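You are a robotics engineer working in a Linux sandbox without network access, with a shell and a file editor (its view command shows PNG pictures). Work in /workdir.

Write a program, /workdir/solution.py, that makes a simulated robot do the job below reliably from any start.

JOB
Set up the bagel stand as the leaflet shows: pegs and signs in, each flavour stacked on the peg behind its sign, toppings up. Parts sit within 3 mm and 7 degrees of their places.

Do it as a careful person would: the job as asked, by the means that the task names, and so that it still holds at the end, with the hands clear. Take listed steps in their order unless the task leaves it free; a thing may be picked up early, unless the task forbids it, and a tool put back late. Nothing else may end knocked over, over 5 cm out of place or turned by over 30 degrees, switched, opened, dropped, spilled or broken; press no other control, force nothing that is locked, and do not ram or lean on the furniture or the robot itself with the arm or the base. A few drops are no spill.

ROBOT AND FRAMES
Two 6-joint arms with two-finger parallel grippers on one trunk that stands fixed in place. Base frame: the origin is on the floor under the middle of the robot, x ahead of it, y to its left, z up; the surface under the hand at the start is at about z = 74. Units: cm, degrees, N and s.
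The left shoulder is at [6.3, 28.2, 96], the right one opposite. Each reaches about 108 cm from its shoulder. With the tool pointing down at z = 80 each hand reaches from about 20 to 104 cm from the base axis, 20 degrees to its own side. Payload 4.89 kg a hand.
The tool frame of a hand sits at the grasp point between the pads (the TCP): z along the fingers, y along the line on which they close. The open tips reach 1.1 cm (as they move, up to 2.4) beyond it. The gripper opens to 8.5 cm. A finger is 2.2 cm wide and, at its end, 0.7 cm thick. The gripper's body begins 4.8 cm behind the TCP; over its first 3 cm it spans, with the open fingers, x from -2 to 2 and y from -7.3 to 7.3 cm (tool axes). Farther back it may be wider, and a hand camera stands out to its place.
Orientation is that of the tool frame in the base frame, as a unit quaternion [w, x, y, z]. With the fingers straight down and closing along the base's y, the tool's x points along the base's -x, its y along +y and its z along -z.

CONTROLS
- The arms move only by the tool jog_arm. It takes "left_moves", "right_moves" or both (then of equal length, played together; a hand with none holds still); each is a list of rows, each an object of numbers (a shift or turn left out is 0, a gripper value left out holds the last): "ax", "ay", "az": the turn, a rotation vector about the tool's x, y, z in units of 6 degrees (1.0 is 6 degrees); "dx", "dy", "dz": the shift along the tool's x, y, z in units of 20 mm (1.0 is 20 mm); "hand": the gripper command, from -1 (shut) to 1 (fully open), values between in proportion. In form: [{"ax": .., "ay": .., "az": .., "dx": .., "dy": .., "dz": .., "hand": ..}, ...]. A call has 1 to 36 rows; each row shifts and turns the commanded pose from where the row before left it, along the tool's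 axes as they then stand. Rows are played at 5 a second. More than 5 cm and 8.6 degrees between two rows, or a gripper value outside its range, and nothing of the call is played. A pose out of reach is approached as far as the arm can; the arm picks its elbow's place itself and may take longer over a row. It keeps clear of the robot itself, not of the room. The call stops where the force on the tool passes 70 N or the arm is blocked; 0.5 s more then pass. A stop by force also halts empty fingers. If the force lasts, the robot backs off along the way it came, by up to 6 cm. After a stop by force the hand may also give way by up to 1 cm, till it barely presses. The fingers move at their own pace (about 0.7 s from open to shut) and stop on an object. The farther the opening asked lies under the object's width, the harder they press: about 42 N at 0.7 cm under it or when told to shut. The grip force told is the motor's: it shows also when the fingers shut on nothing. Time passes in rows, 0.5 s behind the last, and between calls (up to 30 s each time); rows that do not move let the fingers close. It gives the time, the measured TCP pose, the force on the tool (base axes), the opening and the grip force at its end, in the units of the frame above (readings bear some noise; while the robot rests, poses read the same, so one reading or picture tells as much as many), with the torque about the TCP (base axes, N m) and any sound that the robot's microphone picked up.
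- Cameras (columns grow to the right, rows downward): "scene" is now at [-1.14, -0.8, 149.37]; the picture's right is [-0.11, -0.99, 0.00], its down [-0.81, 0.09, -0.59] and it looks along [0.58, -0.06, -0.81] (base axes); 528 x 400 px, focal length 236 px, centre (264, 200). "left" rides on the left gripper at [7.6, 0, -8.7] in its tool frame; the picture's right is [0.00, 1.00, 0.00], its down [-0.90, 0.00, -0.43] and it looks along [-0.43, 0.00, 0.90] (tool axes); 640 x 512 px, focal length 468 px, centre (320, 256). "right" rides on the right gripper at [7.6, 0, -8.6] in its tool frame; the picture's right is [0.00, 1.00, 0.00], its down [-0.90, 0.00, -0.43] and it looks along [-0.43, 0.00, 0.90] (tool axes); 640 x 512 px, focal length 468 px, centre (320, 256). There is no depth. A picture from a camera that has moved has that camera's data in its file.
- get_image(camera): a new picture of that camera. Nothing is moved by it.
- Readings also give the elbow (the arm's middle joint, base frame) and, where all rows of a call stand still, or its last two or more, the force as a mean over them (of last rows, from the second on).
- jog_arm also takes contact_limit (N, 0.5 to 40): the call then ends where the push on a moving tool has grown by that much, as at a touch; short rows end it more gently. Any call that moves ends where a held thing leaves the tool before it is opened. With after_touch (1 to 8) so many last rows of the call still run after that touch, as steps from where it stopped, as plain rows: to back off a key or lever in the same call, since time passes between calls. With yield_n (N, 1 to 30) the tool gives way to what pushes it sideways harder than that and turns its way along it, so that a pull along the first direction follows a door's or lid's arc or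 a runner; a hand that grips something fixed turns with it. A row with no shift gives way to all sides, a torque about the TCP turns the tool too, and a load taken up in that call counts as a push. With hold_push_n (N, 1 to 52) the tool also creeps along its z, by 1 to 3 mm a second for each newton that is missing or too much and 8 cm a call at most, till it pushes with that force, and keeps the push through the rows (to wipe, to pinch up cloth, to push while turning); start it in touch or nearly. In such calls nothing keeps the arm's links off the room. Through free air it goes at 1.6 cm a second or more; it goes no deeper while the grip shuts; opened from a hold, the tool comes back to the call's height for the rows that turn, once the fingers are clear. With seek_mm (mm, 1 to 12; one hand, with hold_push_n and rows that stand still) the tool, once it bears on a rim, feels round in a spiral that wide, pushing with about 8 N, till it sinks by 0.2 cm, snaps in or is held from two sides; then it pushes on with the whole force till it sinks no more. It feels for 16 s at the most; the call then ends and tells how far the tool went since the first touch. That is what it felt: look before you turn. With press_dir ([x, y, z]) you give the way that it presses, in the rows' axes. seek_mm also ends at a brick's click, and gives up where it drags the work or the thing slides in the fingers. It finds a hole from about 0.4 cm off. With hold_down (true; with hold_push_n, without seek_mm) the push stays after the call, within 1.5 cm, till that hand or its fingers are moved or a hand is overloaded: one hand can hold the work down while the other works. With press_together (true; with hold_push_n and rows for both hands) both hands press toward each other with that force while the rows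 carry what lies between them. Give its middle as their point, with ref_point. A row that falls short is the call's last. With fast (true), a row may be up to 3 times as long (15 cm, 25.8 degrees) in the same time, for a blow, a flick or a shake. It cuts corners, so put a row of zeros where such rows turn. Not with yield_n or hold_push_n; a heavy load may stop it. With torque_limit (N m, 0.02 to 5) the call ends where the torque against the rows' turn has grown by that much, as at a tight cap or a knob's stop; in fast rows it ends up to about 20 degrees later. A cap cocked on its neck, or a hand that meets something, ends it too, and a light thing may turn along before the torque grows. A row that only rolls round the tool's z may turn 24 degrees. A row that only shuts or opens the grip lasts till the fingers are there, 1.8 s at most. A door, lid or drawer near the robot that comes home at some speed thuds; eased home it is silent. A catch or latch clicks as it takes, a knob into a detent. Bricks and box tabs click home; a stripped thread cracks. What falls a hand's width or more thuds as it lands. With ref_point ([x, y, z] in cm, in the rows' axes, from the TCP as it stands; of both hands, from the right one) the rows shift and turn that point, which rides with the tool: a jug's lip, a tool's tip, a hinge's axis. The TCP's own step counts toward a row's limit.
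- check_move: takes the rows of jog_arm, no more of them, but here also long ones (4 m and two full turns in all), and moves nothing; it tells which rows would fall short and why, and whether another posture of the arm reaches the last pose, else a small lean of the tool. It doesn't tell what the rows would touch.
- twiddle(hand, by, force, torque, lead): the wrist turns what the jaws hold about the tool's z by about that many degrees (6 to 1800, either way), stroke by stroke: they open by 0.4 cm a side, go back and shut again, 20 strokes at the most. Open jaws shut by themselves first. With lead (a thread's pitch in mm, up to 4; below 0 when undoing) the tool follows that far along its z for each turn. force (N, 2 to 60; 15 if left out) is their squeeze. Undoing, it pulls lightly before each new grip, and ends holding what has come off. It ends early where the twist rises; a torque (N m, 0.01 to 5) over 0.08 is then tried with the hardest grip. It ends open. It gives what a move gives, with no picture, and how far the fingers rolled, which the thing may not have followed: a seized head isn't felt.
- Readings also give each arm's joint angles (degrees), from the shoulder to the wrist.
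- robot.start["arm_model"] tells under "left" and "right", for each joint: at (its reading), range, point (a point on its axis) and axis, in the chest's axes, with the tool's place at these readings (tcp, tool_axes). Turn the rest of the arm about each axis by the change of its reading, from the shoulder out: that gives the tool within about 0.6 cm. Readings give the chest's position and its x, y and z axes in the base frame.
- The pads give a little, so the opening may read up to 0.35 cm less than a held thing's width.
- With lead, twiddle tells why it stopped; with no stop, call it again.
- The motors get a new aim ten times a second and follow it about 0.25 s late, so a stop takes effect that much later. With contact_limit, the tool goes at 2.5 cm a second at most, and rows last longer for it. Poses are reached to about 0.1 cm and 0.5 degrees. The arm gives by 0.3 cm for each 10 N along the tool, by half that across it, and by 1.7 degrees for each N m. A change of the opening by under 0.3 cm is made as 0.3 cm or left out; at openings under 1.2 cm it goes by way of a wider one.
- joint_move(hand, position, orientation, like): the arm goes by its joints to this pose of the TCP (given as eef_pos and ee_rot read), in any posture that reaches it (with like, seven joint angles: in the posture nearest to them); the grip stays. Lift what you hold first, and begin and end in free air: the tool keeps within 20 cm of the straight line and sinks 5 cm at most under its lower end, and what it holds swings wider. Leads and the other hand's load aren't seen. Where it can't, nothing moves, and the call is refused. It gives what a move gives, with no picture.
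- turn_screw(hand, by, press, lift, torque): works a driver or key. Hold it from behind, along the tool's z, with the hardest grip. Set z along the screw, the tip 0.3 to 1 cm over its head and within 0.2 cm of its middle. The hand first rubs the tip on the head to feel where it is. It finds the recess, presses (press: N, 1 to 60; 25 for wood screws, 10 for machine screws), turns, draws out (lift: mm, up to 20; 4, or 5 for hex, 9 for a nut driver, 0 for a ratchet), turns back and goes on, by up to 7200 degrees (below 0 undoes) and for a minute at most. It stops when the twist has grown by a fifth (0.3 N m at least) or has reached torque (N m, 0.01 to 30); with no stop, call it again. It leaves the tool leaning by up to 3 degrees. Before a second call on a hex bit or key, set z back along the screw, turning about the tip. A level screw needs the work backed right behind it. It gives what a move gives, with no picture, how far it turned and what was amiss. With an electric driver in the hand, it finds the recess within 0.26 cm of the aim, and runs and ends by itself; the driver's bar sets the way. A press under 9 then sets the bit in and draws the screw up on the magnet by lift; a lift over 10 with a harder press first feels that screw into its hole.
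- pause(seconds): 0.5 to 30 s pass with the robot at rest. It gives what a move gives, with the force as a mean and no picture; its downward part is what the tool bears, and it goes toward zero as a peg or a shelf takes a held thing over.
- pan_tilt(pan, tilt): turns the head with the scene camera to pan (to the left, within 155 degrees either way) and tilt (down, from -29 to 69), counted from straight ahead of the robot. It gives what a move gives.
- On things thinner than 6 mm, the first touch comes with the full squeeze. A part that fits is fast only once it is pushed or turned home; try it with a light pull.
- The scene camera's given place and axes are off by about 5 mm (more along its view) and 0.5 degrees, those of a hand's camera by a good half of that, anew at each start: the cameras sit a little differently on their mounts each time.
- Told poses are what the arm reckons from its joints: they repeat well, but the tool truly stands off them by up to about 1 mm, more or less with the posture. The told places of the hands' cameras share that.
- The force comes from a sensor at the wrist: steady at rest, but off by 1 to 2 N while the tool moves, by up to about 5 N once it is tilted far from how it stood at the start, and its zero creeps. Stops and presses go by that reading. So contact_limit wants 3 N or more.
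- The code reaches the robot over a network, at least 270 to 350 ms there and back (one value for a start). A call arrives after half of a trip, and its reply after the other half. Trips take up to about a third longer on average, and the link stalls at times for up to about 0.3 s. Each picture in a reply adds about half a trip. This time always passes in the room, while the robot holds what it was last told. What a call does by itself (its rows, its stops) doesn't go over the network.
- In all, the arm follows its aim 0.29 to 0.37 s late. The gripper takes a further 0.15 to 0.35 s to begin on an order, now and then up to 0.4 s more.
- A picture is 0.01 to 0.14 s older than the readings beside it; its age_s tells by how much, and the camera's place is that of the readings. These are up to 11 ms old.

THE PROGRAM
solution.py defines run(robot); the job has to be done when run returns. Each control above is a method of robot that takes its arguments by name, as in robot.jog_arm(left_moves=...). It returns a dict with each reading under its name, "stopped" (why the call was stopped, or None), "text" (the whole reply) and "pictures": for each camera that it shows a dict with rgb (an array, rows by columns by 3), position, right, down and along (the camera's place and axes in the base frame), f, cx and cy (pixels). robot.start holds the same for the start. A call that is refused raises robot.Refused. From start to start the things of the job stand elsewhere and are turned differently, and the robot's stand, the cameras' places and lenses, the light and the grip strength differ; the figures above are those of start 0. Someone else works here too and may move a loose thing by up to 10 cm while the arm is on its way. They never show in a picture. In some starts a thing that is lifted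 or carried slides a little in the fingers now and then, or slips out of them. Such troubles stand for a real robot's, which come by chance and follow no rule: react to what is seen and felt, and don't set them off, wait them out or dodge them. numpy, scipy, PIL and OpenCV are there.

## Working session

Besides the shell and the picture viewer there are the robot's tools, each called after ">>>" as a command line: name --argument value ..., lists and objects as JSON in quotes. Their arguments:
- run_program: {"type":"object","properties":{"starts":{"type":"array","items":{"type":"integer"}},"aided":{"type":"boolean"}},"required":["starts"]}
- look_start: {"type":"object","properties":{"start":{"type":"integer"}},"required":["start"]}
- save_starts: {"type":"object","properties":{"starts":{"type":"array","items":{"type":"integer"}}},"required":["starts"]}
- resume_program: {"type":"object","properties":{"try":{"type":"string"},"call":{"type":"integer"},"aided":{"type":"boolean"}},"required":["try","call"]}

Start 0 reads:
clock: 0.0
left_eef_pos: [57.81, 29.9, 108.0]
left_ee_rot: [0.0, -0.001, 1.0, 0.0]
left_ft_force: [0.0, 0.0, 0.0]
left_torque: [0.0, 0.0, 0.0]
left_grip_width: 8.52
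left_finger_force: 0.0
left_joint angles: [-1.4, 3.8, 0.0, 95.4, 99.1, 90.0, -1.4]
left_elbow: [8.78, 41.39, 138.38]
right_eef_pos: [65.37, -32.88, 105.86]
right_ee_rot: [0.0, 0.0, 1.0, 0.0]
right_ft_force: [0.0, 0.0, 0.0]
right_torque: [0.0, 0.0, 0.0]
right_grip_width: 8.52
right_finger_force: 0.1
right_joint angles: [-4.2, 13.6, 0.0, 87.1, 100.7, 90.0, -4.1]
right_elbow: [15.99, -42.0, 137.31]
chest position: [-0.01, -0.01, 96.01]
chest axes: [[1.0, 0.0004, 0.0], [-0.0004, 1.0, 0.0], [0.0, 0.0, 1.0]]
head pan, tilt: [-6.1, 54.2]
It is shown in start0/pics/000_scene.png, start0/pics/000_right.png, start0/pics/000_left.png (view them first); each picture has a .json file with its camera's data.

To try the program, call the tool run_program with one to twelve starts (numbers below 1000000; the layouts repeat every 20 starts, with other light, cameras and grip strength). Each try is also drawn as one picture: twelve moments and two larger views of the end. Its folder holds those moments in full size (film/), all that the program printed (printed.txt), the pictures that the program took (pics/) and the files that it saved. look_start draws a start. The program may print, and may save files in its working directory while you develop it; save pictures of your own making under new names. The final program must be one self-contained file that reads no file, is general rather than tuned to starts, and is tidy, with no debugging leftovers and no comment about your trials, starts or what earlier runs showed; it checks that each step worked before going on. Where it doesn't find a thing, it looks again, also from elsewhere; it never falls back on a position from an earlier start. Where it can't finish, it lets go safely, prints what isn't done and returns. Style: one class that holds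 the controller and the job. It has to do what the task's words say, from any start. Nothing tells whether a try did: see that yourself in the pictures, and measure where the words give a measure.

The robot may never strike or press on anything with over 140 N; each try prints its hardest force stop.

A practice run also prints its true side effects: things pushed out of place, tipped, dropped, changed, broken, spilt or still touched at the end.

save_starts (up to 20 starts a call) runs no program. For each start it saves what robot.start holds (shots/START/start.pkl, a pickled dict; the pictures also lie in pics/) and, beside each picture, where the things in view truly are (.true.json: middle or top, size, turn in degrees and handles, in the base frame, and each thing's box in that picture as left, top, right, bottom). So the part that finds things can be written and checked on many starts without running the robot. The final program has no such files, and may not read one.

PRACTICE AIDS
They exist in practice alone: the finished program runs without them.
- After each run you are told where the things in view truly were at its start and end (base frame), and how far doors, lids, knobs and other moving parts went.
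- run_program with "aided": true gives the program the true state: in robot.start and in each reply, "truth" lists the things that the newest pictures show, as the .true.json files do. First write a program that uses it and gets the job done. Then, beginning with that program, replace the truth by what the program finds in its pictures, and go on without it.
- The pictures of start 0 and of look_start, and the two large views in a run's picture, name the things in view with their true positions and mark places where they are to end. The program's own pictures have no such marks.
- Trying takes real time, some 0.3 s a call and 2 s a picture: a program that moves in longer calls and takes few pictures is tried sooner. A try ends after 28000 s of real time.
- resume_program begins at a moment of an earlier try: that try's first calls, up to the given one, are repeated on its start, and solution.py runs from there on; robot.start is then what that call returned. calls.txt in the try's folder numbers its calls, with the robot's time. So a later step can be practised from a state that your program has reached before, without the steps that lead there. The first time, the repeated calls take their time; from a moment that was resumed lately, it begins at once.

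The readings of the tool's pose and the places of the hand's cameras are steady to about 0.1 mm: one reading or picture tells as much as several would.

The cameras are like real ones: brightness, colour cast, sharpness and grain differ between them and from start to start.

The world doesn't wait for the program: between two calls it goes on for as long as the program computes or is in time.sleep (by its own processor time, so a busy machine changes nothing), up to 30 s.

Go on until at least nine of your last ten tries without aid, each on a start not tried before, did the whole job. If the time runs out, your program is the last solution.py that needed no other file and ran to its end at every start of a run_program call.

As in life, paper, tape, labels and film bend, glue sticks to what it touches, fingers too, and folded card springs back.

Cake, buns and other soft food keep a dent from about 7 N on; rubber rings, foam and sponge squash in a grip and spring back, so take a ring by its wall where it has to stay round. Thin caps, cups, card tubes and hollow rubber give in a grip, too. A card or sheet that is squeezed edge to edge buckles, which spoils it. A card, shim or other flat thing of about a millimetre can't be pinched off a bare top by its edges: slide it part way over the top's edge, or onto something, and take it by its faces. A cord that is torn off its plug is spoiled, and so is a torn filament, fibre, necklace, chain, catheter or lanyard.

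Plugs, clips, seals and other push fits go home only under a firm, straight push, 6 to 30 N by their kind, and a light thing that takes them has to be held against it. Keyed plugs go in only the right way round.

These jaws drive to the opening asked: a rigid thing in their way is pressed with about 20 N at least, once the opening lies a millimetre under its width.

```bash
cd /workdir; ls -laR . | head -50; cat start0/pics/*.json; nproc; free -g; python3 -c "import cv2, scipy, numpy; print(cv2.__version__, scipy.__version__, numpy.__version__)"; python3 --version
```

```text
.:
total 16
drwxr-xr-x  4 agent agent 4096 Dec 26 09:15 .
drwxr-xr-x 22 root  root  4096 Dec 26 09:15 ..
drwxr-xr-x  2 agent agent 4096 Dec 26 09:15 pics
drwxr-xr-x  3 agent agent 4096 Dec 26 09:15 start0

./pics:
total 8
drwxr-xr-x 2 agent agent 4096 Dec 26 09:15 .
drwxr-xr-x 4 agent agent 4096 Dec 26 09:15 ..

./start0:
total 12
drwxr-xr-x 3 agent agent 4096 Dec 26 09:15 .
drwxr-xr-x 4 agent agent 4096 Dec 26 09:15 ..
drwxr-xr-x 2 agent agent 4096 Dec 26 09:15 pics

./start0/pics:
total 1128
drwxr-xr-x 2 agent agent   4096 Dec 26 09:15 .
drwxr-xr-x 3 agent agent   4096 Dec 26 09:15 ..
-rw-r--r-- 1 agent agent    193 Jan  1  1970 000_left.json
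-rw-r--r-- 1 agent agent 373026 Jan  1  1970 000_left.png
-rw-r--r-- 1 agent agent    194 Jan  1  1970 000_right.json
-rw-r--r-- 1 agent agent 471586 Jan  1  1970 000_right.png
-rw-r--r-- 1 agent agent    195 Jan  1  1970 000_scene.json
-rw-r--r-- 1 agent agent 281161 Jan  1  1970 000_scene.png
{"position": [50.2, 29.91, 116.6], "right": [-0.0011, 1.0, -0.0007], "down": [0.9021, 0.0013, 0.4315], "along": [0.4315, -0.0001, -0.9021], "f": 467.9, "cx": 320.0, "cy": 256.0, "age_s": 0.024}{"position": [57.76, -32.93, 114.58], "right": [0.0006, 1.0, -0.0002], "down": [0.902, -0.0005, 0.4318], "along": [0.4318, -0.0004, -0.902], "f": 467.9, "cx": 320.0, "cy": 256.0, "age_s": 0.029}{"position": [-1.14, -0.8, 149.37], "right": [-0.1059, -0.9944, 0.0], "down": [-0.8064, 0.0858, -0.5852], "along": [0.5819, -0.0619, -0.8109], "f": 236.1, "cx": 264.0, "cy": 200.0, "age_s": 0.05}2
               total        used        free      shared  buff/cache   available
Mem:               3           0           3           0           0           3
Swap:              0           0           0
4.12.0 1.16.1 2.3.5
Python 3.13.15
```

View /workdir/start0/pics/000_scene.png

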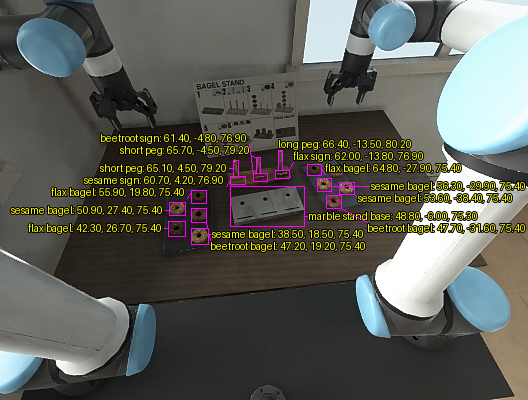

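View /workdir/start0/pics/000_right.png

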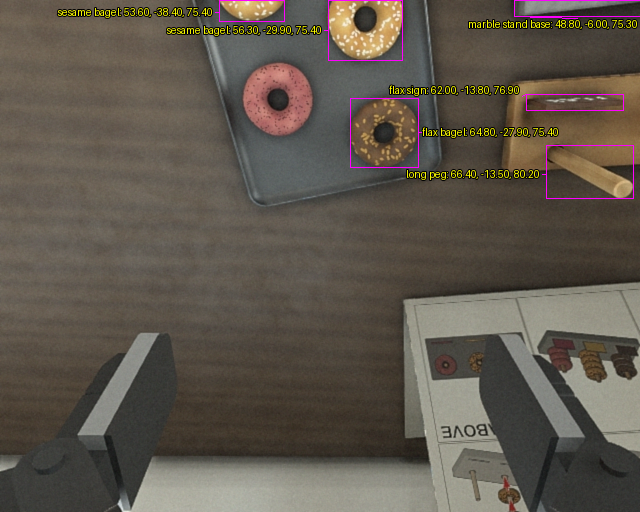

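View /workdir/start0/pics/000_left.png

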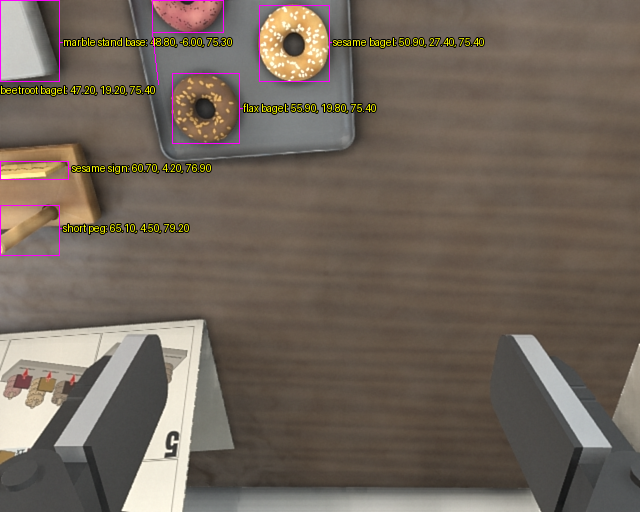

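>>> save_starts --starts '[0,1,2,3,4,5,6,7,8,9,10,11,12,13,14,15,16,17,18,19]'

```text
shots/0: start.pkl, pics/000_scene.true.json, pics/000_right.true.json, pics/000_left.true.json
shots/1: start.pkl, pics/000_scene.true.json, pics/000_right.true.json, pics/000_left.true.json
shots/2: start.pkl, pics/000_scene.true.json, pics/000_right.true.json, pics/000_left.true.json
shots/3: start.pkl, pics/000_scene.true.json, pics/000_right.true.json, pics/000_left.true.json
shots/4: start.pkl, pics/000_scene.true.json, pics/000_right.true.json, pics/000_left.true.json
shots/5: start.pkl, pics/000_scene.true.json, pics/000_right.true.json, pics/000_left.true.json
shots/6: start.pkl, pics/000_scene.true.json, pics/000_right.true.json, pics/000_left.true.json
shots/7: start.pkl, pics/000_scene.true.json, pics/000_right.true.json, pics/000_left.true.json
shots/8: start.pkl, pics/000_scene.true.json, pics/000_right.true.json, pics/000_left.true.json
shots/9: start.pkl, pics/000_scene.true.json, pics/000_right.true.json, pics/000_left.true.json
shots/10: start.pkl, pics/000_scene.true.json, pics/000_right.true.json, pics/000_left.true.json
shots/11: start.pkl, pics/000_scene.true.json, pics/000_right.true.json, pics/000_left.true.json
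shots/12: start.pkl, pics/000_scene.true.json, pics/000_right.true.json, pics/000_left.true.json
shots/13: start.pkl, pics/000_scene.true.json, pics/000_right.true.json, pics/000_left.true.json
shots/14: start.pkl, pics/000_scene.true.json, pics/000_right.true.json, pics/000_left.true.json
shots/15: start.pkl, pics/000_scene.true.json, pics/000_right.true.json, pics/000_left.true.json
shots/16: start.pkl, pics/000_scene.true.json, pics/000_right.true.json, pics/000_left.true.json
shots/17: start.pkl, pics/000_scene.true.json, pics/000_right.true.json, pics/000_left.true.json
shots/18: start.pkl, pics/000_scene.true.json, pics/000_right.true.json, pics/000_left.true.json
shots/19: start.pkl, pics/000_scene.true.json, pics/000_right.true.json, pics/000_left.true.json
```

```bash
cd /workdir; ls shots/0 shots/0/pics; cat shots/0/pics/000_scene.true.json; echo; python3 -c "
import pickle
s=pickle.load(open('shots/0/start.pkl','rb'))
for k,v in s.items():
    if k=='pictures':
        for c,p in v.items(): print(c,{a:(b if a!='rgb' else b.shape) for a,b in p.items()})
    else: print(k, ':', v)
"
```

```text
shots/0:
pics
start.pkl

shots/0/pics:
000_left.json
000_left.png
000_left.true.json
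000_right.json
000_right.png
000_right.true.json
000_scene.json
000_scene.png
000_scene.true.json
{"time_s": 0.0, "things": [{"name": "marble stand base", "centre": [48.8, -6.0, 75.3], "size": [26.0, 11.6, 2.6], "yaw": -84.0, "tilt": 0, "foot_top_z": [74.0, 76.6], "box": [230, 186, 304, 226]}, {"name": "short peg", "centre": [65.7, -4.5, 79.2], "size": [1.2, 1.2, 9.2], "yaw": -86.0, "tilt": 0, "foot_top_z": [74.6, 83.8], "box": [256, 157, 260, 173]}, {"name": "flax sign", "centre": [62.0, -13.8, 76.9], "size": [5.6, 0.4, 4.6], "yaw": -86.0, "tilt": 0, "foot_top_z": [74.6, 79.2], "box": [275, 170, 289, 178]}, {"name": "flax bagel", "centre": [55.9, 19.8, 75.4], "size": [5.3, 5.6, 2.0], "yaw": -86.0, "tilt": 0, "foot_top_z": [74.4, 76.4], "box": [191, 190, 206, 203]}, {"name": "flax bagel", "centre": [42.3, 26.7, 75.4], "size": [5.3, 5.6, 2.0], "yaw": -16.0, "tilt": 0, "foot_top_z": [74.4, 76.4], "box": [168, 221, 185, 236]}, {"name": "flax bagel", "centre": [64.8, -27.9, 75.4], "size": [5.3, 5.6, 2.0], "yaw": 62.0, "tilt": 0, "foot_top_z": [74.4, 76.4], "box": [307, 164, 321, 175]}, {"name": "long peg", "centre": [66.4, -13.5, 80.2], "size": [1.2, 1.2, 11.2], "yaw": -86.0, "tilt": 0, "foot_top_z": [74.6, 85.8], "box": [278, 150, 282, 170]}, {"name": "sesame sign", "centre": [60.7, 4.2, 76.9], "size": [5.6, 0.4, 4.6], "yaw": -86.0, "tilt": 0, "foot_top_z": [74.6, 79.2], "box": [230, 176, 245, 184]}, {"name": "sesame bagel", "centre": [38.5, 18.5, 75.4], "size": [5.3, 5.6, 2.0], "yaw": -61.0, "tilt": 0, "foot_top_z": [74.4, 76.4], "box": [191, 228, 208, 244]}, {"name": "sesame bagel", "centre": [50.9, 27.4, 75.4], "size": [5.3, 5.6, 2.0], "yaw": 9.0, "tilt": 0, "foot_top_z": [74.4, 76.4], "box": [169, 202, 185, 215]}, {"name": "sesame bagel", "centre": [56.3, -29.9, 75.4],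 "size": [5.3, 5.6, 2.0], "yaw": 87.0, "tilt": 0, "foot_top_z": [74.4, 76.4], "box": [317, 178, 331, 191]}, {"name": "sesame bagel", "centre": [53.6, -38.4, 75.4], "size": [5.3, 5.6, 2.0], "yaw": 157.0, "tilt": 0, "foot_top_z": [74.4, 76.4], "box": [339, 182, 354, 194]}, {"name": "short peg", "centre": [65.1, 4.5, 79.2], "size": [1.2, 1.2, 9.2], "yaw": -86.0, "tilt": 0, "foot_top_z": [74.6, 83.8], "box": [233, 160, 238, 176]}, {"name": "beetroot sign", "centre": [61.4, -4.8, 76.9], "size": [5.6, 0.4, 4.6], "yaw": -86.0, "tilt": 0, "foot_top_z": [74.6, 79.2], "box": [253, 173, 267, 181]}, {"name": "beetroot bagel", "centre": [47.2, 19.2, 75.4], "size": [5.3, 5.6, 2.0], "yaw": -36.0, "tilt": 0, "foot_top_z": [74.4, 76.4], "box": [191, 208, 206, 222]}, {"name": "beetroot bagel", "centre": [47.7, -31.6, 75.4], "size": [5.3, 5.6, 2.0], "yaw": 42.0, "tilt": 0, "foot_top_z": [74.4, 76.4], "box": [326, 195, 341, 208]}]}
stopped : None
text : clock: 0.0
left_eef_pos: [57.81, 29.9, 108.0]
left_ee_rot: [0.0, -0.001, 1.0, 0.0]
left_ft_force: [0.0, 0.0, 0.0]
left_torque: [0.0, 0.0, 0.0]
left_grip_width: 8.52
left_finger_force: 0.0
left_joint angles: [-1.4, 3.8, 0.0, 95.4, 99.1, 90.0, -1.4]
left_elbow: [8.78, 41.39, 138.38]
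right_eef_pos: [65.37, -32.88, 105.86]
right_ee_rot: [0.0, 0.0, 1.0, 0.0]
right_ft_force: [0.0, 0.0, 0.0]
right_torque: [0.0, 0.0, 0.0]
right_grip_width: 8.52
right_finger_force: 0.1
right_joint angles: [-4.2, 13.6, 0.0, 87.1, 100.7, 90.0, -4.1]
right_elbow: [15.99, -42.0, 137.31]
chest position: [-0.01, -0.01, 96.01]
chest axes: [[1.0, 0.0004, 0.0], [-0.0004, 1.0, 0.0], [0.0, 0.0, 1.0]]
head pan, tilt: [-6.1, 54.2]
clock : 0.0
left_eef_pos : [57.81, 29.9, 108.0]
left_ee_rot : [0.0, -0.001, 1.0, 0.0]
left_ft_force : [0.0, 0.0, 0.0]
left_torque : [0.0, 0.0, 0.0]
left_grip_width : 8.52
left_finger_force : 0.0
left_joint angles : [-1.4, 3.8, 0.0, 95.4, 99.1, 90.0, -1.4]
left_elbow : [8.78, 41.39, 138.38]
right_eef_pos : [65.37, -32.88, 105.86]
right_ee_rot : [0.0, 0.0, 1.0, 0.0]
right_ft_force : [0.0, 0.0, 0.0]
right_torque : [0.0, 0.0, 0.0]
right_grip_width : 8.52
right_finger_force : 0.1
right_joint angles : [-4.2, 13.6, 0.0, 87.1, 100.7, 90.0, -4.1]
right_elbow : [15.99, -42.0, 137.31]
chest position : [-0.01, -0.01, 96.01]
chest axes : [[1.0, 0.0004, 0.0], [-0.0004, 1.0, 0.0], [0.0, 0.0, 1.0]]
head pan, tilt : [-6.1, 54.2]
scene {'position': array([ -1.14,  -0.8 , 149.37]), 'right': array([-0.1059, -0.9944,  0.    ]), 'down': array([-0.8064,  0.0858, -0.5852]), 'along': array([ 0.5819, -0.0619, -0.8109]), 'f': 236.1, 'cx': 264.0, 'cy': 200.0, 'age_s': 0.05, 'rgb': (400, 528, 3)}
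right {'position': array([ 57.76, -32.93, 114.58]), 'right': array([ 6.e-04,  1.e+00, -2.e-04]), 'down': array([ 9.020e-01, -5.000e-04,  4.318e-01]), 'along': array([ 4.318e-01, -4.000e-04, -9.020e-01]), 'f': 467.9, 'cx': 320.0, 'cy': 256.0, 'age_s': 0.029, 'rgb': (512, 640, 3)}
left {'position': array([ 50.2 ,  29.91, 116.6 ]), 'right': array([-1.1e-03,  1.0e+00, -7.0e-04]), 'down': array([0.9021, 0.0013, 0.4315]), 'along': array([ 4.315e-01, -1.000e-04, -9.021e-01]), 'f': 467.9, 'cx': 320.0, 'cy': 256.0, 'age_s': 0.024, 'rgb': (512, 640, 3)}
arm_model : {'left': {'at': [-1.42, 3.76, 0.0, 95.35, 99.13, 89.96, -1.35], 'range': [[-170.0, 170.0], [-95.0, 112.0], [0.0, 0.0], [2.0, 164.0], [-66.0, 273.0], [-170.0, 170.0], [-175.0, 175.0]], 'point': [[6.0, 42.0, 0.0], [6.34, 28.2, 0.0], [6.34, 28.2, 0.0], [8.81, 41.37, 42.41], [47.5, 42.33, 36.2], [47.81, 29.63, 36.2], [57.81, 29.87, 26.2]], 'axis': [[0.0, 0.0, -1.0], [-0.0247, 0.9997, 0.0], [0.0, 0.0, 0.0], [-0.0247, 0.9997, 0.0], [0.0247, -0.9997, 0.0], [0.9997, 0.0247, 0.0003], [-0.0003, 0.0006, 1.0]], 'slides': [False, False, False, False, False, False, False], 'tcp': [57.82, 29.86, 12.0], 'tool_axes': [[-1.0, -0.0011, -0.0003], [-0.0011, 1.0, -0.0006], [0.0003, -0.0006, -1.0]]}, 'right': {'at': [-4.17, 13.62, 0.0, 87.05, 100.68, 90.01, -4.13], 'range': [[-170.0, 170.0], [-95.0, 112.0], [0.0, 0.0], [2.0, 164.0], [-66.0, 273.0], [-170.0, 170.0], [-175.0, 175.0]], 'point': [[6.0, -42.0, 0.0], [7.0, -28.24, 0.0], [7.0, -28.24, 0.0], [16.03, -42.03, 41.31], [54.45, -44.83, 34.05], [55.37, -32.16, 34.05], [65.35, -32.89, 24.05]], 'axis': [[0.0, 0.0, 1.0], [0.0727, 0.9974, 0.0], [0.0, 0.0, 0.0], [0.0727, 0.9974, 0.0], [-0.0727, -0.9974, 0.0], [-0.9974, 0.0727, -0.0003], [0.0003, -0.0001, -1.0]], 'slides': [False, False, False,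 False, False, False, False], 'tcp': [65.35, -32.89, 9.85], 'tool_axes': [[-1.0, 0.0006, -0.0003], [0.0006, 1.0, -0.0001], [0.0003, -0.0001, -1.0]]}}
```

```bash
cd /workdir; mkdir -p dev view; cat > dev/mont.py <<'E'
import cv2, numpy as np
ims=[]
for s in range(20):
    im=cv2.imread(f'shots/{s}/pics/000_scene.png')
    ims.append(im)
for k in range(2):
    rows=[np.hstack([ims[k*6+r*3+c] for c in range(3)]) for r in range(2)]
    cv2.imwrite(f'view/m{k}.png',np.vstack(rows))
E
python3 dev/mont.py
```

```text
(no output)
```

View /workdir/view/m0.png

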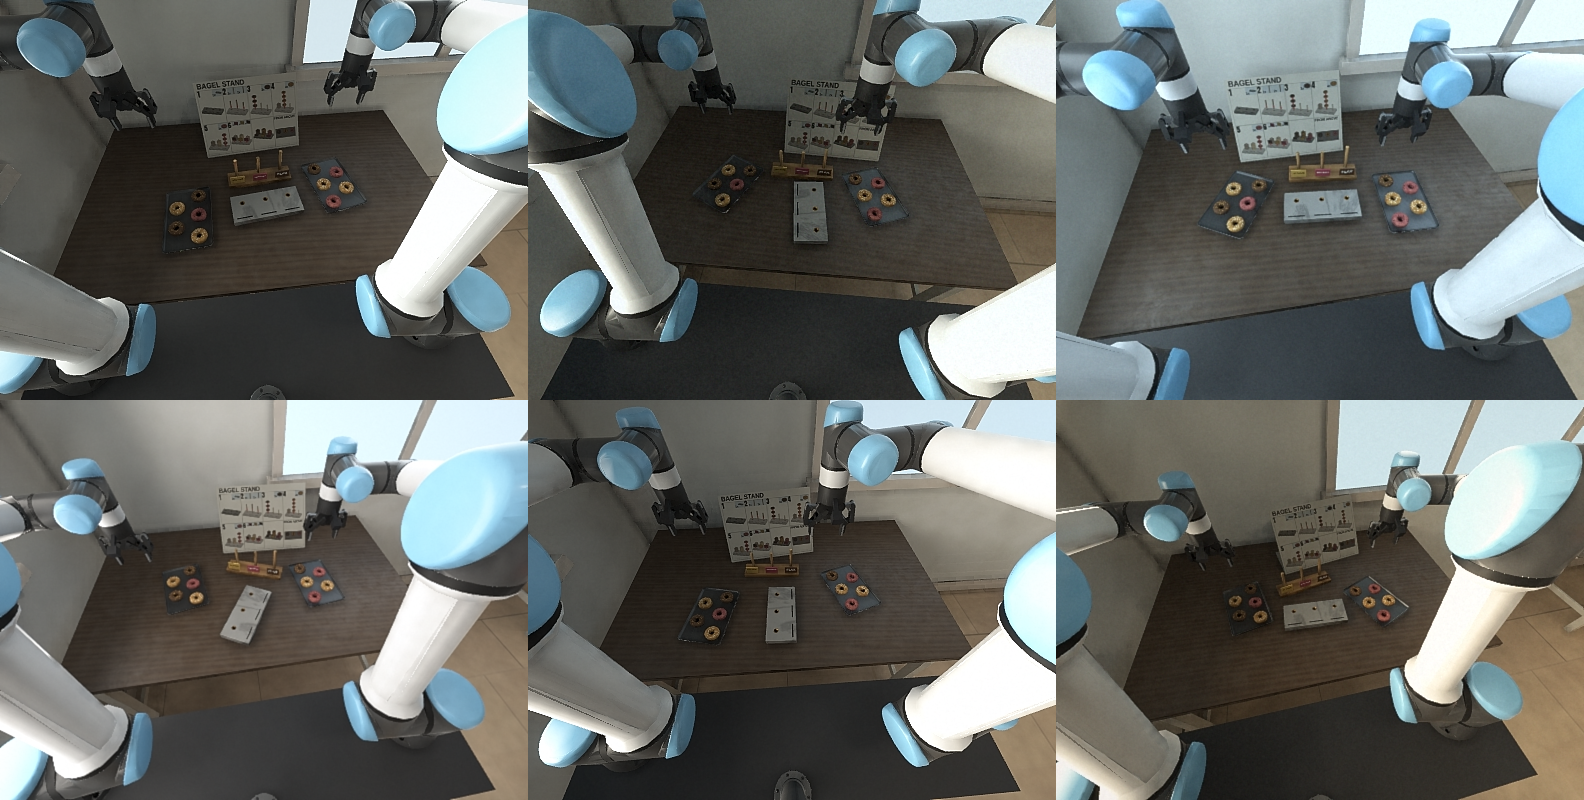

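```bash
cd /workdir; cat > dev/tab.py <<'E'
import json,pickle
for s in range(20):
    T={}
    al=[]
    for c in ['scene','left','right']:
        for t in json.load(open(f'shots/{s}/pics/000_{c}.true.json'))['things']:
            k=(t['name'],tuple(t['centre']))
            if k not in T: T[k]=t
    st=pickle.load(open(f'shots/{s}/start.pkl','rb'))
    print('==',s,st['left_eef_pos'],st['right_eef_pos'],st['left_ee_rot'],st['right_ee_rot'],st['head pan, tilt'],st['chest position'],st['pictures']['scene']['position'],st['pictures']['scene']['f'],st['pictures']['left']['f'])
    print('   '+'; '.join(f"{k[0]} {list(k[1])} y{t['yaw']:.0f} t{t['tilt']}" + (f" {t['size']}" if s<3 or 'stand' in k[0] else '') for k,t in sorted(T.items())))
E
python3 dev/tab.py
```

```text
== 0 [57.81, 29.9, 108.0] [65.37, -32.88, 105.86] [0.0, -0.001, 1.0, 0.0] [0.0, 0.0, 1.0, 0.0] [-6.1, 54.2] [-0.01, -0.01, 96.01] [ -1.14  -0.8  149.37] 236.1 467.9
   beetroot bagel [47.2, 19.2, 75.4] y-36 t0 [5.3, 5.6, 2.0]; beetroot bagel [47.7, -31.6, 75.4] y42 t0 [5.3, 5.6, 2.0]; beetroot sign [61.4, -4.8, 76.9] y-86 t0 [5.6, 0.4, 4.6]; flax bagel [42.3, 26.7, 75.4] y-16 t0 [5.3, 5.6, 2.0]; flax bagel [55.9, 19.8, 75.4] y-86 t0 [5.3, 5.6, 2.0]; flax bagel [64.8, -27.9, 75.4] y62 t0 [5.3, 5.6, 2.0]; flax sign [62.0, -13.8, 76.9] y-86 t0 [5.6, 0.4, 4.6]; long peg [66.4, -13.5, 80.2] y-86 t0 [1.2, 1.2, 11.2]; marble stand base [48.8, -6.0, 75.3] y-84 t0 [26.0, 11.6, 2.6]; sesame bagel [38.5, 18.5, 75.4] y-61 t0 [5.3, 5.6, 2.0]; sesame bagel [50.9, 27.4, 75.4] y9 t0 [5.3, 5.6, 2.0]; sesame bagel [53.6, -38.4, 75.4] y157 t0 [5.3, 5.6, 2.0]; sesame bagel [56.3, -29.9, 75.4] y87 t0 [5.3, 5.6, 2.0]; sesame sign [60.7, 4.2, 76.9] y-86 t0 [5.6, 0.4, 4.6]; short peg [65.1, 4.5, 79.2] y-86 t0 [1.2, 1.2, 9.2]; short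 peg [65.7, -4.5, 79.2] y-86 t0 [1.2, 1.2, 9.2]
== 1 [69.64, 31.55, 99.83] [54.05, -14.91, 106.72] [0.0, 0.0, 1.0, 0.0] [0.0, 0.0, 1.0, 0.0] [4.3, 55.0] [0.0, -0.01, 95.99] [ -1.21   0.57 149.28] 233.1 467.9
   beetroot bagel [46.8, -27.3, 75.4] y50 t0 [5.3, 5.6, 2.0]; beetroot bagel [56.3, 26.3, 75.4] y-67 t0 [5.3, 5.6, 2.0]; beetroot sign [63.9, 0.5, 76.9] y-90 t0 [5.6, 0.4, 4.6]; flax bagel [55.9, 35.3, 75.4] y-47 t0 [5.3, 5.6, 2.0]; flax bagel [63.2, -21.4, 75.4] y70 t0 [5.3, 5.6, 2.0]; flax bagel [64.0, 22.3, 75.4] y-117 t0 [5.3, 5.6, 2.0]; flax sign [63.9, -8.5, 76.9] y-90 t0 [5.6, 0.4, 4.6]; long peg [68.3, -8.5, 80.2] y-90 t0 [1.2, 1.2, 11.2]; marble stand base [46.4, -3.2, 75.3] y-176 t0 [26.0, 11.6, 2.6]; sesame bagel [48.5, 30.1, 75.4] y-92 t0 [5.3, 5.6, 2.0]; sesame bagel [53.6, -33.3, 75.4] y165 t0 [5.3, 5.6, 2.0]; sesame bagel [55.1, -24.4, 75.4] y95 t0 [5.3, 5.6, 2.0]; sesame bagel [63.7, 31.5, 75.4] y-22 t0 [5.3, 5.6, 2.0]; sesame sign [63.9, 9.5, 76.9] y-90 t0 [5.6, 0.4, 4.6]; short peg [68.3, 0.5, 79.2] y-90 t0 [1.2, 1.2, 9.2]; short peg [68.3, 9.5, 79.2] y-90 t0 [1.2, 1.2, 9.2]
== 2 [52.36, 20.1, 104.85] [53.61, -32.35, 99.15] [0.0, -0.001, 1.0, -0.001] [0.0, 0.0, 1.0, 0.0] [-8.8, 53.4] [0.0, -0.01, 96.0] [ -1.11  -1.17 149.48] 260.7 467.9
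   beetroot bagel [40.6, -34.8, 75.4] y29 t0 [5.3, 5.6, 2.0]; beetroot bagel [54.9, 15.8, 75.4] y-67 t0 [5.3, 5.6, 2.0]; beetroot sign [63.8, -12.1, 76.9] y-96 t0 [5.6, 0.4, 4.6]; flax bagel [54.6, 24.8, 75.4] y-47 t0 [5.3, 5.6, 2.0]; flax bagel [58.0, -35.1, 75.4] y49 t0 [5.3, 5.6, 2.0]; flax bagel [62.6, 11.8, 75.4] y-117 t0 [5.3, 5.6, 2.0]; flax sign [62.9, -21.1, 76.9] y-96 t0 [5.6, 0.4, 4.6]; long peg [67.3, -21.5, 80.2] y-96 t0 [1.2, 1.2, 11.2]; marble stand base [50.1, -9.7, 75.3] y-95 t0 [26.0, 11.6, 2.6]; sesame bagel [44.8, -42.7, 75.4] y144 t0 [5.3, 5.6, 2.0]; sesame bagel [47.1, 19.7, 75.4] y-92 t0 [5.3, 5.6, 2.0]; sesame bagel [49.3, -35.0, 75.4] y74 t0 [5.3, 5.6, 2.0]; sesame bagel [62.4, 20.9, 75.4] y-22 t0 [5.3, 5.6, 2.0]; sesame sign [64.7, -3.2, 76.9] y-96 t0 [5.6, 0.4, 4.6]; short peg [68.2, -12.6, 79.2] y-96 t0 [1.2, 1.2, 9.2]; short peg [69.1, -3.6, 79.2] y-96 t0 [1.2, 1.2, 9.2]
== 3 [62.58, 33.36, 98.57] [64.12, -32.2, 99.79] [0.0, -0.001, 1.0, 0.0] [0.0, 0.0, 1.0, 0.0] [-8.5, 52.1] [-0.0, -0.01, 96.01] [ -0.96  -1.13 149.66] 225.8 467.9
   beetroot bagel [55.2, -31.3, 75.4] y37 t0; beetroot bagel [70.4, 20.2, 75.4] y-28 t0; beetroot sign [73.8, -7.5, 76.9] y-111 t0; flax bagel [64.5, 26.9, 75.4] y-8 t0; flax bagel [72.5, -29.2, 75.4] y57 t0; flax bagel [78.9, 21.9, 75.4] y-78 t0; flax sign [70.6, -15.9, 76.9] y-111 t0; long peg [74.8, -17.4, 80.2] y-111 t0; marble stand base [51.0, -2.3, 75.3] y-28 t0 [26.0, 11.6, 2.6]; sesame bagel [60.5, -38.6, 75.4] y152 t0; sesame bagel [61.9, 18.3, 75.4] y-53 t0; sesame bagel [63.9, -30.3, 75.4] y82 t0; sesame bagel [73.0, 28.8, 75.4] y17 t0; sesame sign [77.0, 1.0, 76.9] y-111 t0; short peg [77.9, -9.0, 79.2] y-111 t0; short peg [81.1, -0.6, 79.2] y-111 t0
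== 4 [59.65, 28.96, 107.0] [54.05, -14.8, 108.47] [0.0, 0.0, 1.0, 0.0] [0.0, 0.0, 1.0, 0.0] [-3.9, 53.6] [0.01, -0.01, 96.01] [ -1.05  -0.51 149.45] 213.6 467.9
   beetroot bagel [47.7, 26.1, 75.4] y-53 t0; beetroot bagel [48.9, -29.1, 75.4] y48 t0; beetroot sign [69.3, 4.4, 76.9] y-94 t0; flax bagel [45.1, 34.6, 75.4] y-33 t0; flax bagel [56.1, 24.1, 75.4] y-103 t0; flax bagel [65.4, -23.6, 75.4] y68 t0; flax sign [68.7, -4.5, 76.9] y-94 t0; long peg [73.1, -4.9, 80.2] y-94 t0; marble stand base [46.5, 0.8, 75.3] y-3 t0 [26.0, 11.6, 2.6]; sesame bagel [39.1, 27.9, 75.4] y-78 t0; sesame bagel [53.6, 32.8, 75.4] y-8 t0; sesame bagel [55.4, -35.2, 75.4] y163 t0; sesame bagel [57.2, -26.4, 75.4] y93 t0; sesame sign [70.0, 13.4, 76.9] y-94 t0; short peg [73.7, 4.1, 79.2] y-94 t0; short peg [74.3, 13.1, 79.2] y-94 t0
== 5 [64.07, 22.47, 98.4] [63.0, -40.5, 99.14] [0.0, 0.0, 1.0, 0.0] [0.0, 0.0, 1.0, 0.0] [-12.0, 50.4] [0.01, -0.0, 96.0] [ -0.88  -1.64 149.89] 213.8 467.9
   beetroot bagel [44.9, -38.7, 75.4] y55 t0; beetroot bagel [63.5, 14.4, 75.4] y-27 t0; beetroot sign [68.5, -9.1, 76.9] y-78 t0; flax bagel [57.5, 21.1, 75.4] y-7 t0; flax bagel [60.6, -31.2, 75.4] y75 t0; flax bagel [72.0, 16.3, 75.4] y-77 t0; flax sign [70.4, -17.9, 76.9] y-78 t0; long peg [74.7, -17.0, 80.2] y-78 t0; marble stand base [51.7, -10.4, 75.3] y-93 t0 [26.0, 11.6, 2.6]; sesame bagel [52.1, -44.0, 75.4] y170 t0; sesame bagel [52.8, -35.0, 75.4] y100 t0; sesame bagel [55.0, 12.4, 75.4] y-52 t0; sesame bagel [65.9, 23.1, 75.4] y18 t0; sesame sign [66.7, -0.3, 76.9] y-78 t0; short peg [71.0, 0.6, 79.2] y-78 t0; short peg [72.8, -8.2, 79.2] y-78 t0
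== 6 [59.37, 30.4, 103.82] [58.09, -13.33, 105.68] [0.0, 0.0, 1.0, 0.0] [0.001, 0.0, 1.0, 0.0] [1.8, 51.1] [0.01, -0.01, 96.0] [ -0.78   0.25 149.8 ] 258.3 467.9
   beetroot bagel [46.1, -20.6, 75.4] y29 t0; beetroot bagel [61.6, 25.5, 75.4] y-55 t0; beetroot sign [64.5, -1.4, 76.9] y-79 t0; flax bagel [59.4, 34.2, 75.4] y-35 t0; flax bagel [63.5, -20.9, 75.4] y49 t0; flax bagel [69.9, 23.1, 75.4] y-105 t0; flax sign [66.2, -10.3, 76.9] y-79 t0; long peg [70.6, -9.4, 80.2] y-79 t0; marble stand base [51.6, -0.3, 75.3] y96 t0 [26.0, 11.6, 2.6]; sesame bagel [50.2, -28.6, 75.4] y144 t0; sesame bagel [53.2, 27.7, 75.4] y-80 t0; sesame bagel [54.8, -20.9, 75.4] y74 t0; sesame bagel [67.8, 32.0, 75.4] y-10 t0; sesame sign [62.9, 7.4, 76.9] y-79 t0; short peg [67.2, 8.2, 79.2] y-79 t0; short peg [68.9, -0.6, 79.2] y-79 t0
== 7 [66.73, 32.24, 105.58] [52.28, -20.3, 103.56] [0.0, -0.001, 1.0, 0.0] [0.0, 0.0, 1.0, 0.0] [-4.1, 53.6] [-0.01, -0.01, 96.0] [ -1.07  -0.54 149.45] 269.1 467.9
   beetroot bagel [49.7, -29.3, 75.4] y21 t0; beetroot bagel [50.8, 19.6, 75.4] y-32 t0; beetroot sign [65.5, -7.0, 76.9] y-96 t0; flax bagel [45.4, 26.7, 75.4] y-12 t0; flax bagel [59.4, 20.7, 75.4] y-82 t0; flax bagel [66.9, -32.1, 75.4] y41 t0; flax sign [64.5, -15.9, 76.9] y-96 t0; long peg [68.9, -16.4, 80.2] y-96 t0; marble stand base [44.8, -5.7, 75.3] y55 t0 [26.0, 11.6, 2.6]; sesame bagel [42.2, 18.3, 75.4] y-57 t0; sesame bagel [52.7, -37.8, 75.4] y136 t0; sesame bagel [54.0, 28.0, 75.4] y13 t0; sesame bagel [58.3, -30.8, 75.4] y66 t0; sesame sign [66.4, 2.0, 76.9] y-96 t0; short peg [69.9, -7.4, 79.2] y-96 t0; short peg [70.8, 1.5, 79.2] y-96 t0
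== 8 [55.55, 26.42, 106.94] [52.84, -18.74, 107.67] [0.0, 0.0, 1.0, 0.0] [0.0, 0.001, 1.0, 0.0] [-1.0, 48.2] [-0.01, 0.01, 96.0] [-5.000e-01 -1.400e-01  1.502e+02] 248.6 467.9
   beetroot bagel [53.2, -27.8, 75.4] y52 t0; beetroot bagel [73.5, 22.5, 75.4] y-31 t0; beetroot sign [80.0, 0.5, 76.9] y-101 t0; flax bagel [68.0, 29.5, 75.4] y-11 t0; flax bagel [69.3, -21.3, 75.4] y72 t0; flax bagel [82.1, 23.7, 75.4] y-81 t0; flax sign [78.3, -8.3, 76.9] y-101 t0; long peg [82.6, -9.1, 80.2] y-101 t0; marble stand base [54.8, 1.9, 75.3] y177 t0 [26.0, 11.6, 2.6]; sesame bagel [60.2, -33.5, 75.4] y167 t0; sesame bagel [61.3, -24.7, 75.4] y97 t0; sesame bagel [64.9, 21.0, 75.4] y-56 t0; sesame bagel [76.5, 30.9, 75.4] y14 t0; sesame sign [81.7, 9.4, 76.9] y-101 t0; short peg [84.3, -0.3, 79.2] y-101 t0; short peg [86.0, 8.6, 79.2] y-101 t0
== 9 [68.23, 35.49, 104.38] [60.05, -25.6, 107.64] [0.0, -0.001, 1.0, 0.001] [0.0, 0.0, 1.0, 0.0] [-0.3, 54.0] [0.0, 0.01, 96.0] [-1.080e+00 -4.000e-02  1.494e+02] 217.0 467.9
   beetroot bagel [44.2, -26.8, 75.4] y20 t0; beetroot bagel [65.5, 20.4, 75.4] y-21 t0; beetroot sign [69.7, -7.8, 76.9] y-91 t0; flax bagel [58.7, 26.3, 75.4] y-1 t0; flax bagel [61.3, -29.9, 75.4] y40 t0; flax bagel [73.7, 23.2, 75.4] y-71 t0; flax sign [69.6, -16.8, 76.9] y-91 t0; long peg [74.0, -16.9, 80.2] y-91 t0; marble stand base [46.6, -6.0, 75.3] y-39 t0 [26.0, 11.6, 2.6]; sesame bagel [47.0, -35.4, 75.4] y135 t0; sesame bagel [52.7, -28.5, 75.4] y65 t0; sesame bagel [57.3, 17.5, 75.4] y-46 t0; sesame bagel [66.9, 29.3, 75.4] y24 t0; sesame sign [69.8, 1.2, 76.9] y-91 t0; short peg [74.1, -7.9, 79.2] y-91 t0; short peg [74.2, 1.1, 79.2] y-91 t0
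== 10 [65.52, 30.24, 103.6] [62.06, -24.63, 104.93] [0.0, 0.0, 1.0, 0.0] [-0.001, 0.001, 1.0, 0.001] [4.3, 53.6] [0.01, -0.01, 95.99] [ -1.05   0.57 149.45] 203.0 467.9
   beetroot bagel [48.0, -25.8, 75.4] y29 t0; beetroot bagel [49.5, 20.6, 75.4] y-47 t0; beetroot sign [69.6, 4.4, 76.9] y-99 t0; flax bagel [46.0, 28.8, 75.4] y-27 t0; flax bagel [58.1, 19.4, 75.4] y-97 t0; flax bagel [65.4, -26.1, 75.4] y49 t0; flax sign [68.3, -4.5, 76.9] y-99 t0; long peg [72.6, -5.2, 80.2] y-99 t0; marble stand base [48.7, -6.1, 75.3] y171 t0 [26.0, 11.6, 2.6]; sesame bagel [40.8, 21.5, 75.4] y-72 t0; sesame bagel [52.2, -33.7, 75.4] y144 t0; sesame bagel [54.7, 27.9, 75.4] y-2 t0; sesame bagel [56.7, -26.0, 75.4] y74 t0; sesame sign [70.9, 13.3, 76.9] y-99 t0; short peg [73.9, 3.7, 79.2] y-99 t0; short peg [75.3, 12.6, 79.2] y-99 t0
== 11 [55.72, 20.41, 100.72] [53.61, -34.35, 104.68] [0.0, -0.001, 1.0, 0.0] [0.0, 0.0, 1.0, 0.0] [-7.0, 55.8] [0.01, -0.01, 96.02] [ -1.33  -0.9  149.18] 203.4 467.9
   beetroot bagel [47.3, -34.4, 75.4] y40 t0; beetroot bagel [58.9, 14.6, 75.4] y-21 t0; beetroot sign [61.1, -11.5, 76.9] y-95 t0; flax bagel [52.2, 20.5, 75.4] y-1 t0; flax bagel [64.5, -31.5, 75.4] y60 t0; flax bagel [67.2, 17.4, 75.4] y-71 t0; flax sign [60.3, -20.4, 76.9] y-95 t0; long peg [64.7, -20.8, 80.2] y-95 t0; marble stand base [40.7, -10.0, 75.3] y-180 t0 [26.0, 11.6, 2.6]; sesame bagel [50.8, 11.6, 75.4] y-46 t0; sesame bagel [52.9, -41.5, 75.4] y155 t0; sesame bagel [55.9, -33.1, 75.4] y85 t0; sesame bagel [60.4, 23.5, 75.4] y24 t0; sesame sign [61.9, -2.5, 76.9] y-95 t0; short peg [65.5, -11.9, 79.2] y-95 t0; short peg [66.3, -2.9, 79.2] y-95 t0
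== 12 [53.27, 17.38, 104.58] [60.66, -40.5, 106.07] [0.001, 0.001, 1.0, -0.001] [0.0, 0.0, 1.0, 0.0] [-9.6, 51.5] [-0.01, -0.0, 96.0] [ -0.92  -1.3  149.74] 249.3 467.9
   beetroot bagel [44.0, -32.8, 75.4] y20 t0; beetroot bagel [62.3, 11.8, 75.4] y-48 t0; beetroot sign [69.5, -11.4, 76.9] y-86 t0; flax bagel [59.1, 20.2, 75.4] y-28 t0; flax bagel [61.1, -35.8, 75.4] y40 t0; flax bagel [70.9, 10.4, 75.4] y-98 t0; flax sign [70.2, -20.4, 76.9] y-86 t0; long peg [74.6, -20.0, 80.2] y-86 t0; marble stand base [50.2, -10.5, 75.3] y53 t0 [26.0, 11.6, 2.6]; sesame bagel [46.8, -41.3, 75.4] y135 t0; sesame bagel [52.5, -34.4, 75.4] y65 t0; sesame bagel [53.7, 13.0, 75.4] y-73 t0; sesame bagel [67.7, 19.0, 75.4] y-3 t0; sesame sign [68.8, -2.4, 76.9] y-86 t0; short peg [73.2, -2.1, 79.2] y-86 t0; short peg [73.9, -11.0, 79.2] y-86 t0
== 13 [60.48, 33.39, 98.62] [52.1, -20.68, 103.5] [0.0, 0.0, 1.0, 0.0] [0.0, 0.0, 1.0, 0.0] [5.2, 55.4] [-0.02, -0.0, 96.0] [ -1.27   0.67 149.21] 228.5 467.9
   beetroot bagel [54.1, 23.1, 75.4] y-43 t0; beetroot bagel [56.2, -28.6, 75.4] y56 t0; beetroot sign [64.0, 2.0, 76.9] y-83 t0; flax bagel [50.1, 31.1, 75.4] y-23 t0; flax bagel [62.8, 22.6, 75.4] y-93 t0; flax bagel [71.8, -20.9, 75.4] y76 t0; flax sign [65.1, -6.9, 76.9] y-83 t0; long peg [69.4, -6.4, 80.2] y-83 t0; marble stand base [43.6, 3.5, 75.3] y8 t0 [26.0, 11.6, 2.6]; sesame bagel [45.4, 23.4, 75.4] y-68 t0; sesame bagel [58.7, 30.8, 75.4] y2 t0; sesame bagel [63.5, -33.8, 75.4] y171 t0; sesame bagel [64.0, -24.8, 75.4] y101 t0; sesame sign [62.9, 11.0, 76.9] y-83 t0; short peg [67.2, 11.5, 79.2] y-83 t0; short peg [68.3, 2.6, 79.2] y-83 t0
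== 14 [57.61, 27.57, 109.42] [51.31, -22.59, 108.32] [0.001, 0.0, 1.0, 0.0] [0.0, 0.0, 1.0, 0.0] [-2.3, 52.7] [-0.01, 0.0, 96.01] [ -0.94  -0.31 149.58] 208.3 467.9
   beetroot bagel [54.5, -28.1, 75.4] y10 t0; beetroot bagel [72.6, 18.5, 75.4] y-26 t0; beetroot sign [69.1, -7.5, 76.9] y-77 t0; flax bagel [66.4, 24.9, 75.4] y-6 t0; flax bagel [70.9, -34.0, 75.4] y30 t0; flax bagel [81.0, 20.5, 75.4] y-76 t0; flax sign [71.1, -16.3, 76.9] y-77 t0; long peg [75.4, -15.3, 80.2] y-77 t0; marble stand base [49.7, -6.2, 75.3] y141 t0 [26.0, 11.6, 2.6]; sesame bagel [55.9, -37.0, 75.4] y125 t0; sesame bagel [62.7, -31.1, 75.4] y55 t0; sesame bagel [64.2, 16.2, 75.4] y-51 t0; sesame bagel [74.8, 27.2, 75.4] y19 t0; sesame sign [67.1, 1.3, 76.9] y-77 t0; short peg [71.4, 2.2, 79.2] y-77 t0; short peg [73.4, -6.5, 79.2] y-77 t0
== 15 [67.19, 37.15, 106.34] [66.75, -28.47, 99.63] [0.0, 0.0, 1.0, 0.0] [0.0, 0.0, 1.0, 0.0] [1.0, 55.0] [-0.0, -0.01, 96.0] [-1.1800e+00  1.3000e-01  1.4927e+02] 259.2 467.9
   beetroot bagel [45.3, -24.9, 75.4] y35 t0; beetroot bagel [57.3, 25.6, 75.4] y-33 t0; beetroot sign [65.2, -3.9, 76.9] y-80 t0; flax bagel [52.0, 32.9, 75.4] y-13 t0; flax bagel [62.7, -23.3, 75.4] y55 t0; flax bagel [65.9, 26.5, 75.4] y-83 t0; flax sign [66.9, -12.8, 76.9] y-80 t0; long peg [71.2, -12.0, 80.2] y-80 t0; marble stand base [43.3, 4.3, 75.3] y-12 t0 [26.0, 11.6, 2.6]; sesame bagel [48.6, 24.5, 75.4] y-58 t0; sesame bagel [50.3, -32.4, 75.4] y150 t0; sesame bagel [54.0, -24.2, 75.4] y80 t0; sesame bagel [60.6, 34.0, 75.4] y12 t0; sesame sign [63.6, 4.9, 76.9] y-80 t0; short peg [67.9, 5.7, 79.2] y-80 t0; short peg [69.6, -3.1, 79.2] y-80 t0
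== 16 [49.51, 26.4, 108.35] [56.42, -29.7, 103.93] [0.0, -0.002, 1.0, -0.002] [0.0, 0.0, 1.0, 0.0] [-2.5, 61.5] [0.01, 0.02, 96.0] [ -1.94  -0.3  148.48] 271.5 467.9
   beetroot bagel [47.8, 19.1, 75.4] y-43 t0; beetroot bagel [51.4, -27.0, 75.4] y36 t0; beetroot sign [56.8, -2.1, 76.9] y-104 t0; flax bagel [43.9, 27.1, 75.4] y-23 t0; flax bagel [56.5, 18.5, 75.4] y-93 t0; flax bagel [68.8, -25.3, 75.4] y56 t0; flax sign [54.6, -10.8, 76.9] y-104 t0; long peg [58.9, -11.9, 80.2] y-104 t0; marble stand base [34.3, -6.0, 75.3] y141 t0 [26.0, 11.6, 2.6]; sesame bagel [39.2, 19.4, 75.4] y-68 t0; sesame bagel [52.5, 26.7, 75.4] y2 t0; sesame bagel [56.5, -34.4, 75.4] y151 t0; sesame bagel [60.1, -26.2, 75.4] y81 t0; sesame sign [59.0, 6.6, 76.9] y-104 t0; short peg [61.1, -3.2, 79.2] y-104 t0; short peg [63.3, 5.6, 79.2] y-104 t0
== 17 [61.8, 25.41, 107.03] [52.37, -20.06, 105.2] [0.0, 0.0, 1.0, 0.0] [0.001, 0.0, 1.0, 0.0] [0.2, 55.1] [-0.01, -0.01, 96.0] [-1.2000e+00  3.0000e-02  1.4926e+02] 267.8 467.9
   beetroot bagel [53.1, -27.5, 75.4] y50 t0; beetroot bagel [62.0, 22.2, 75.4] y-37 t0; beetroot sign [64.6, 2.1, 76.9] y-86 t0; flax bagel [57.2, 29.8, 75.4] y-17 t0; flax bagel [69.4, -21.5, 75.4] y70 t0; flax bagel [70.7, 22.5, 75.4] y-87 t0; flax sign [65.2, -6.8, 76.9] y-86 t0; long peg [69.6, -6.5, 80.2] y-86 t0; marble stand base [42.7, 1.4, 75.3] y-142 t0 [26.0, 11.6, 2.6]; sesame bagel [53.3, 21.7, 75.4] y-62 t0; sesame bagel [59.8, -33.4, 75.4] y165 t0; sesame bagel [61.2, -24.6, 75.4] y95 t0; sesame bagel [65.9, 30.3, 75.4] y8 t0; sesame sign [63.9, 11.1, 76.9] y-86 t0; short peg [68.3, 11.4, 79.2] y-86 t0; short peg [69.0, 2.4, 79.2] y-86 t0
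== 18 [68.58, 36.27, 106.2] [57.66, -18.22, 107.95] [0.0, 0.0, 1.0, -0.001] [0.0, 0.0, 1.0, -0.001] [-0.3, 51.1] [-0.01, -0.01, 96.0] [-7.8000e-01 -4.0000e-02  1.4979e+02] 268.6 467.9
   beetroot bagel [53.5, -26.6, 75.4] y32 t0; beetroot bagel [63.2, 21.7, 75.4] y-27 t0; beetroot sign [75.4, -3.4, 76.9] y-90 t0; flax bagel [57.1, 28.3, 75.4] y-7 t0; flax bagel [70.9, -25.9, 75.4] y52 t0; flax bagel [71.6, 23.6, 75.4] y-77 t0; flax sign [75.4, -12.4, 76.9] y-90 t0; long peg [79.8, -12.3, 80.2] y-90 t0; marble stand base [50.6, -8.3, 75.3] y178 t0 [26.0, 11.6, 2.6]; sesame bagel [54.7, 19.6, 75.4] y-52 t0; sesame bagel [58.1, -34.4, 75.4] y147 t0; sesame bagel [62.2, -26.4, 75.4] y77 t0; sesame bagel [65.5, 30.4, 75.4] y18 t0; sesame sign [75.3, 5.6, 76.9] y-90 t0; short peg [79.7, 5.7, 79.2] y-90 t0; short peg [79.8, -3.3, 79.2] y-90 t0
== 19 [65.98, 27.32, 101.43] [60.9, -20.41, 102.82] [0.0, 0.0, 1.0, 0.0] [0.0, 0.0, 1.0, 0.0] [-5.2, 52.3] [-0.0, 0.01, 96.0] [ -0.93  -0.71 149.63] 263.6 467.9
   beetroot bagel [53.5, -28.1, 75.4] y16 t0; beetroot bagel [62.8, 18.5, 75.4] y-42 t0; beetroot sign [62.3, -6.5, 76.9] y-93 t0; flax bagel [58.7, 26.4, 75.4] y-22 t0; flax bagel [70.4, -32.3, 75.4] y36 t0; flax bagel [71.5, 18.0, 75.4] y-92 t0; flax sign [61.8, -15.5, 76.9] y-93 t0; long peg [66.2, -15.8, 80.2] y-93 t0; marble stand base [48.9, -4.6, 75.3] y-104 t0 [26.0, 11.6, 2.6]; sesame bagel [54.1, 18.7, 75.4] y-67 t0; sesame bagel [55.8, -36.8, 75.4] y131 t0; sesame bagel [61.9, -30.3, 75.4] y61 t0; sesame bagel [67.4, 26.2, 75.4] y3 t0; sesame sign [62.9, 2.5, 76.9] y-93 t0; short peg [66.7, -6.8, 79.2] y-93 t0; short peg [67.3, 2.2, 79.2] y-93 t0
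```

>>> look_start --start 1

```text
clock: 0.0
left_eef_pos: [69.64, 31.55, 99.83]
left_ee_rot: [0.0, 0.0, 1.0, 0.0]
left_ft_force: [0.0, 0.0, 0.0]
left_torque: [0.0, 0.0, 0.0]
left_grip_width: 8.53
left_finger_force: 0.0
left_joint angles: [-2.7, 21.5, 0.0, 85.5, 107.0, 90.0, -2.7]
left_elbow: [21.59, 41.98, 135.49]
right_eef_pos: [54.05, -14.91, 106.72]
right_ee_rot: [0.0, 0.0, 1.0, 0.0]
right_ft_force: [0.0, 0.0, 0.0]
right_torque: [0.0, 0.0, 0.0]
right_grip_width: 8.53
right_finger_force: 0.0
right_joint angles: [15.3, 6.8, 0.0, 93.9, 100.7, 90.0, 15.3]
right_elbow: [10.6, -40.01, 138.2]
chest position: [0.0, -0.01, 95.99]
chest axes: [[1.0, 0.0, 0.0], [0.0, 1.0, 0.0], [0.0, 0.0, 1.0]]
head pan, tilt: [4.3, 55.0]
pictures: runs/002_start1/pics/000_scene.png, runs/002_start1/pics/000_right.png, runs/002_start1/pics/000_left.png
```

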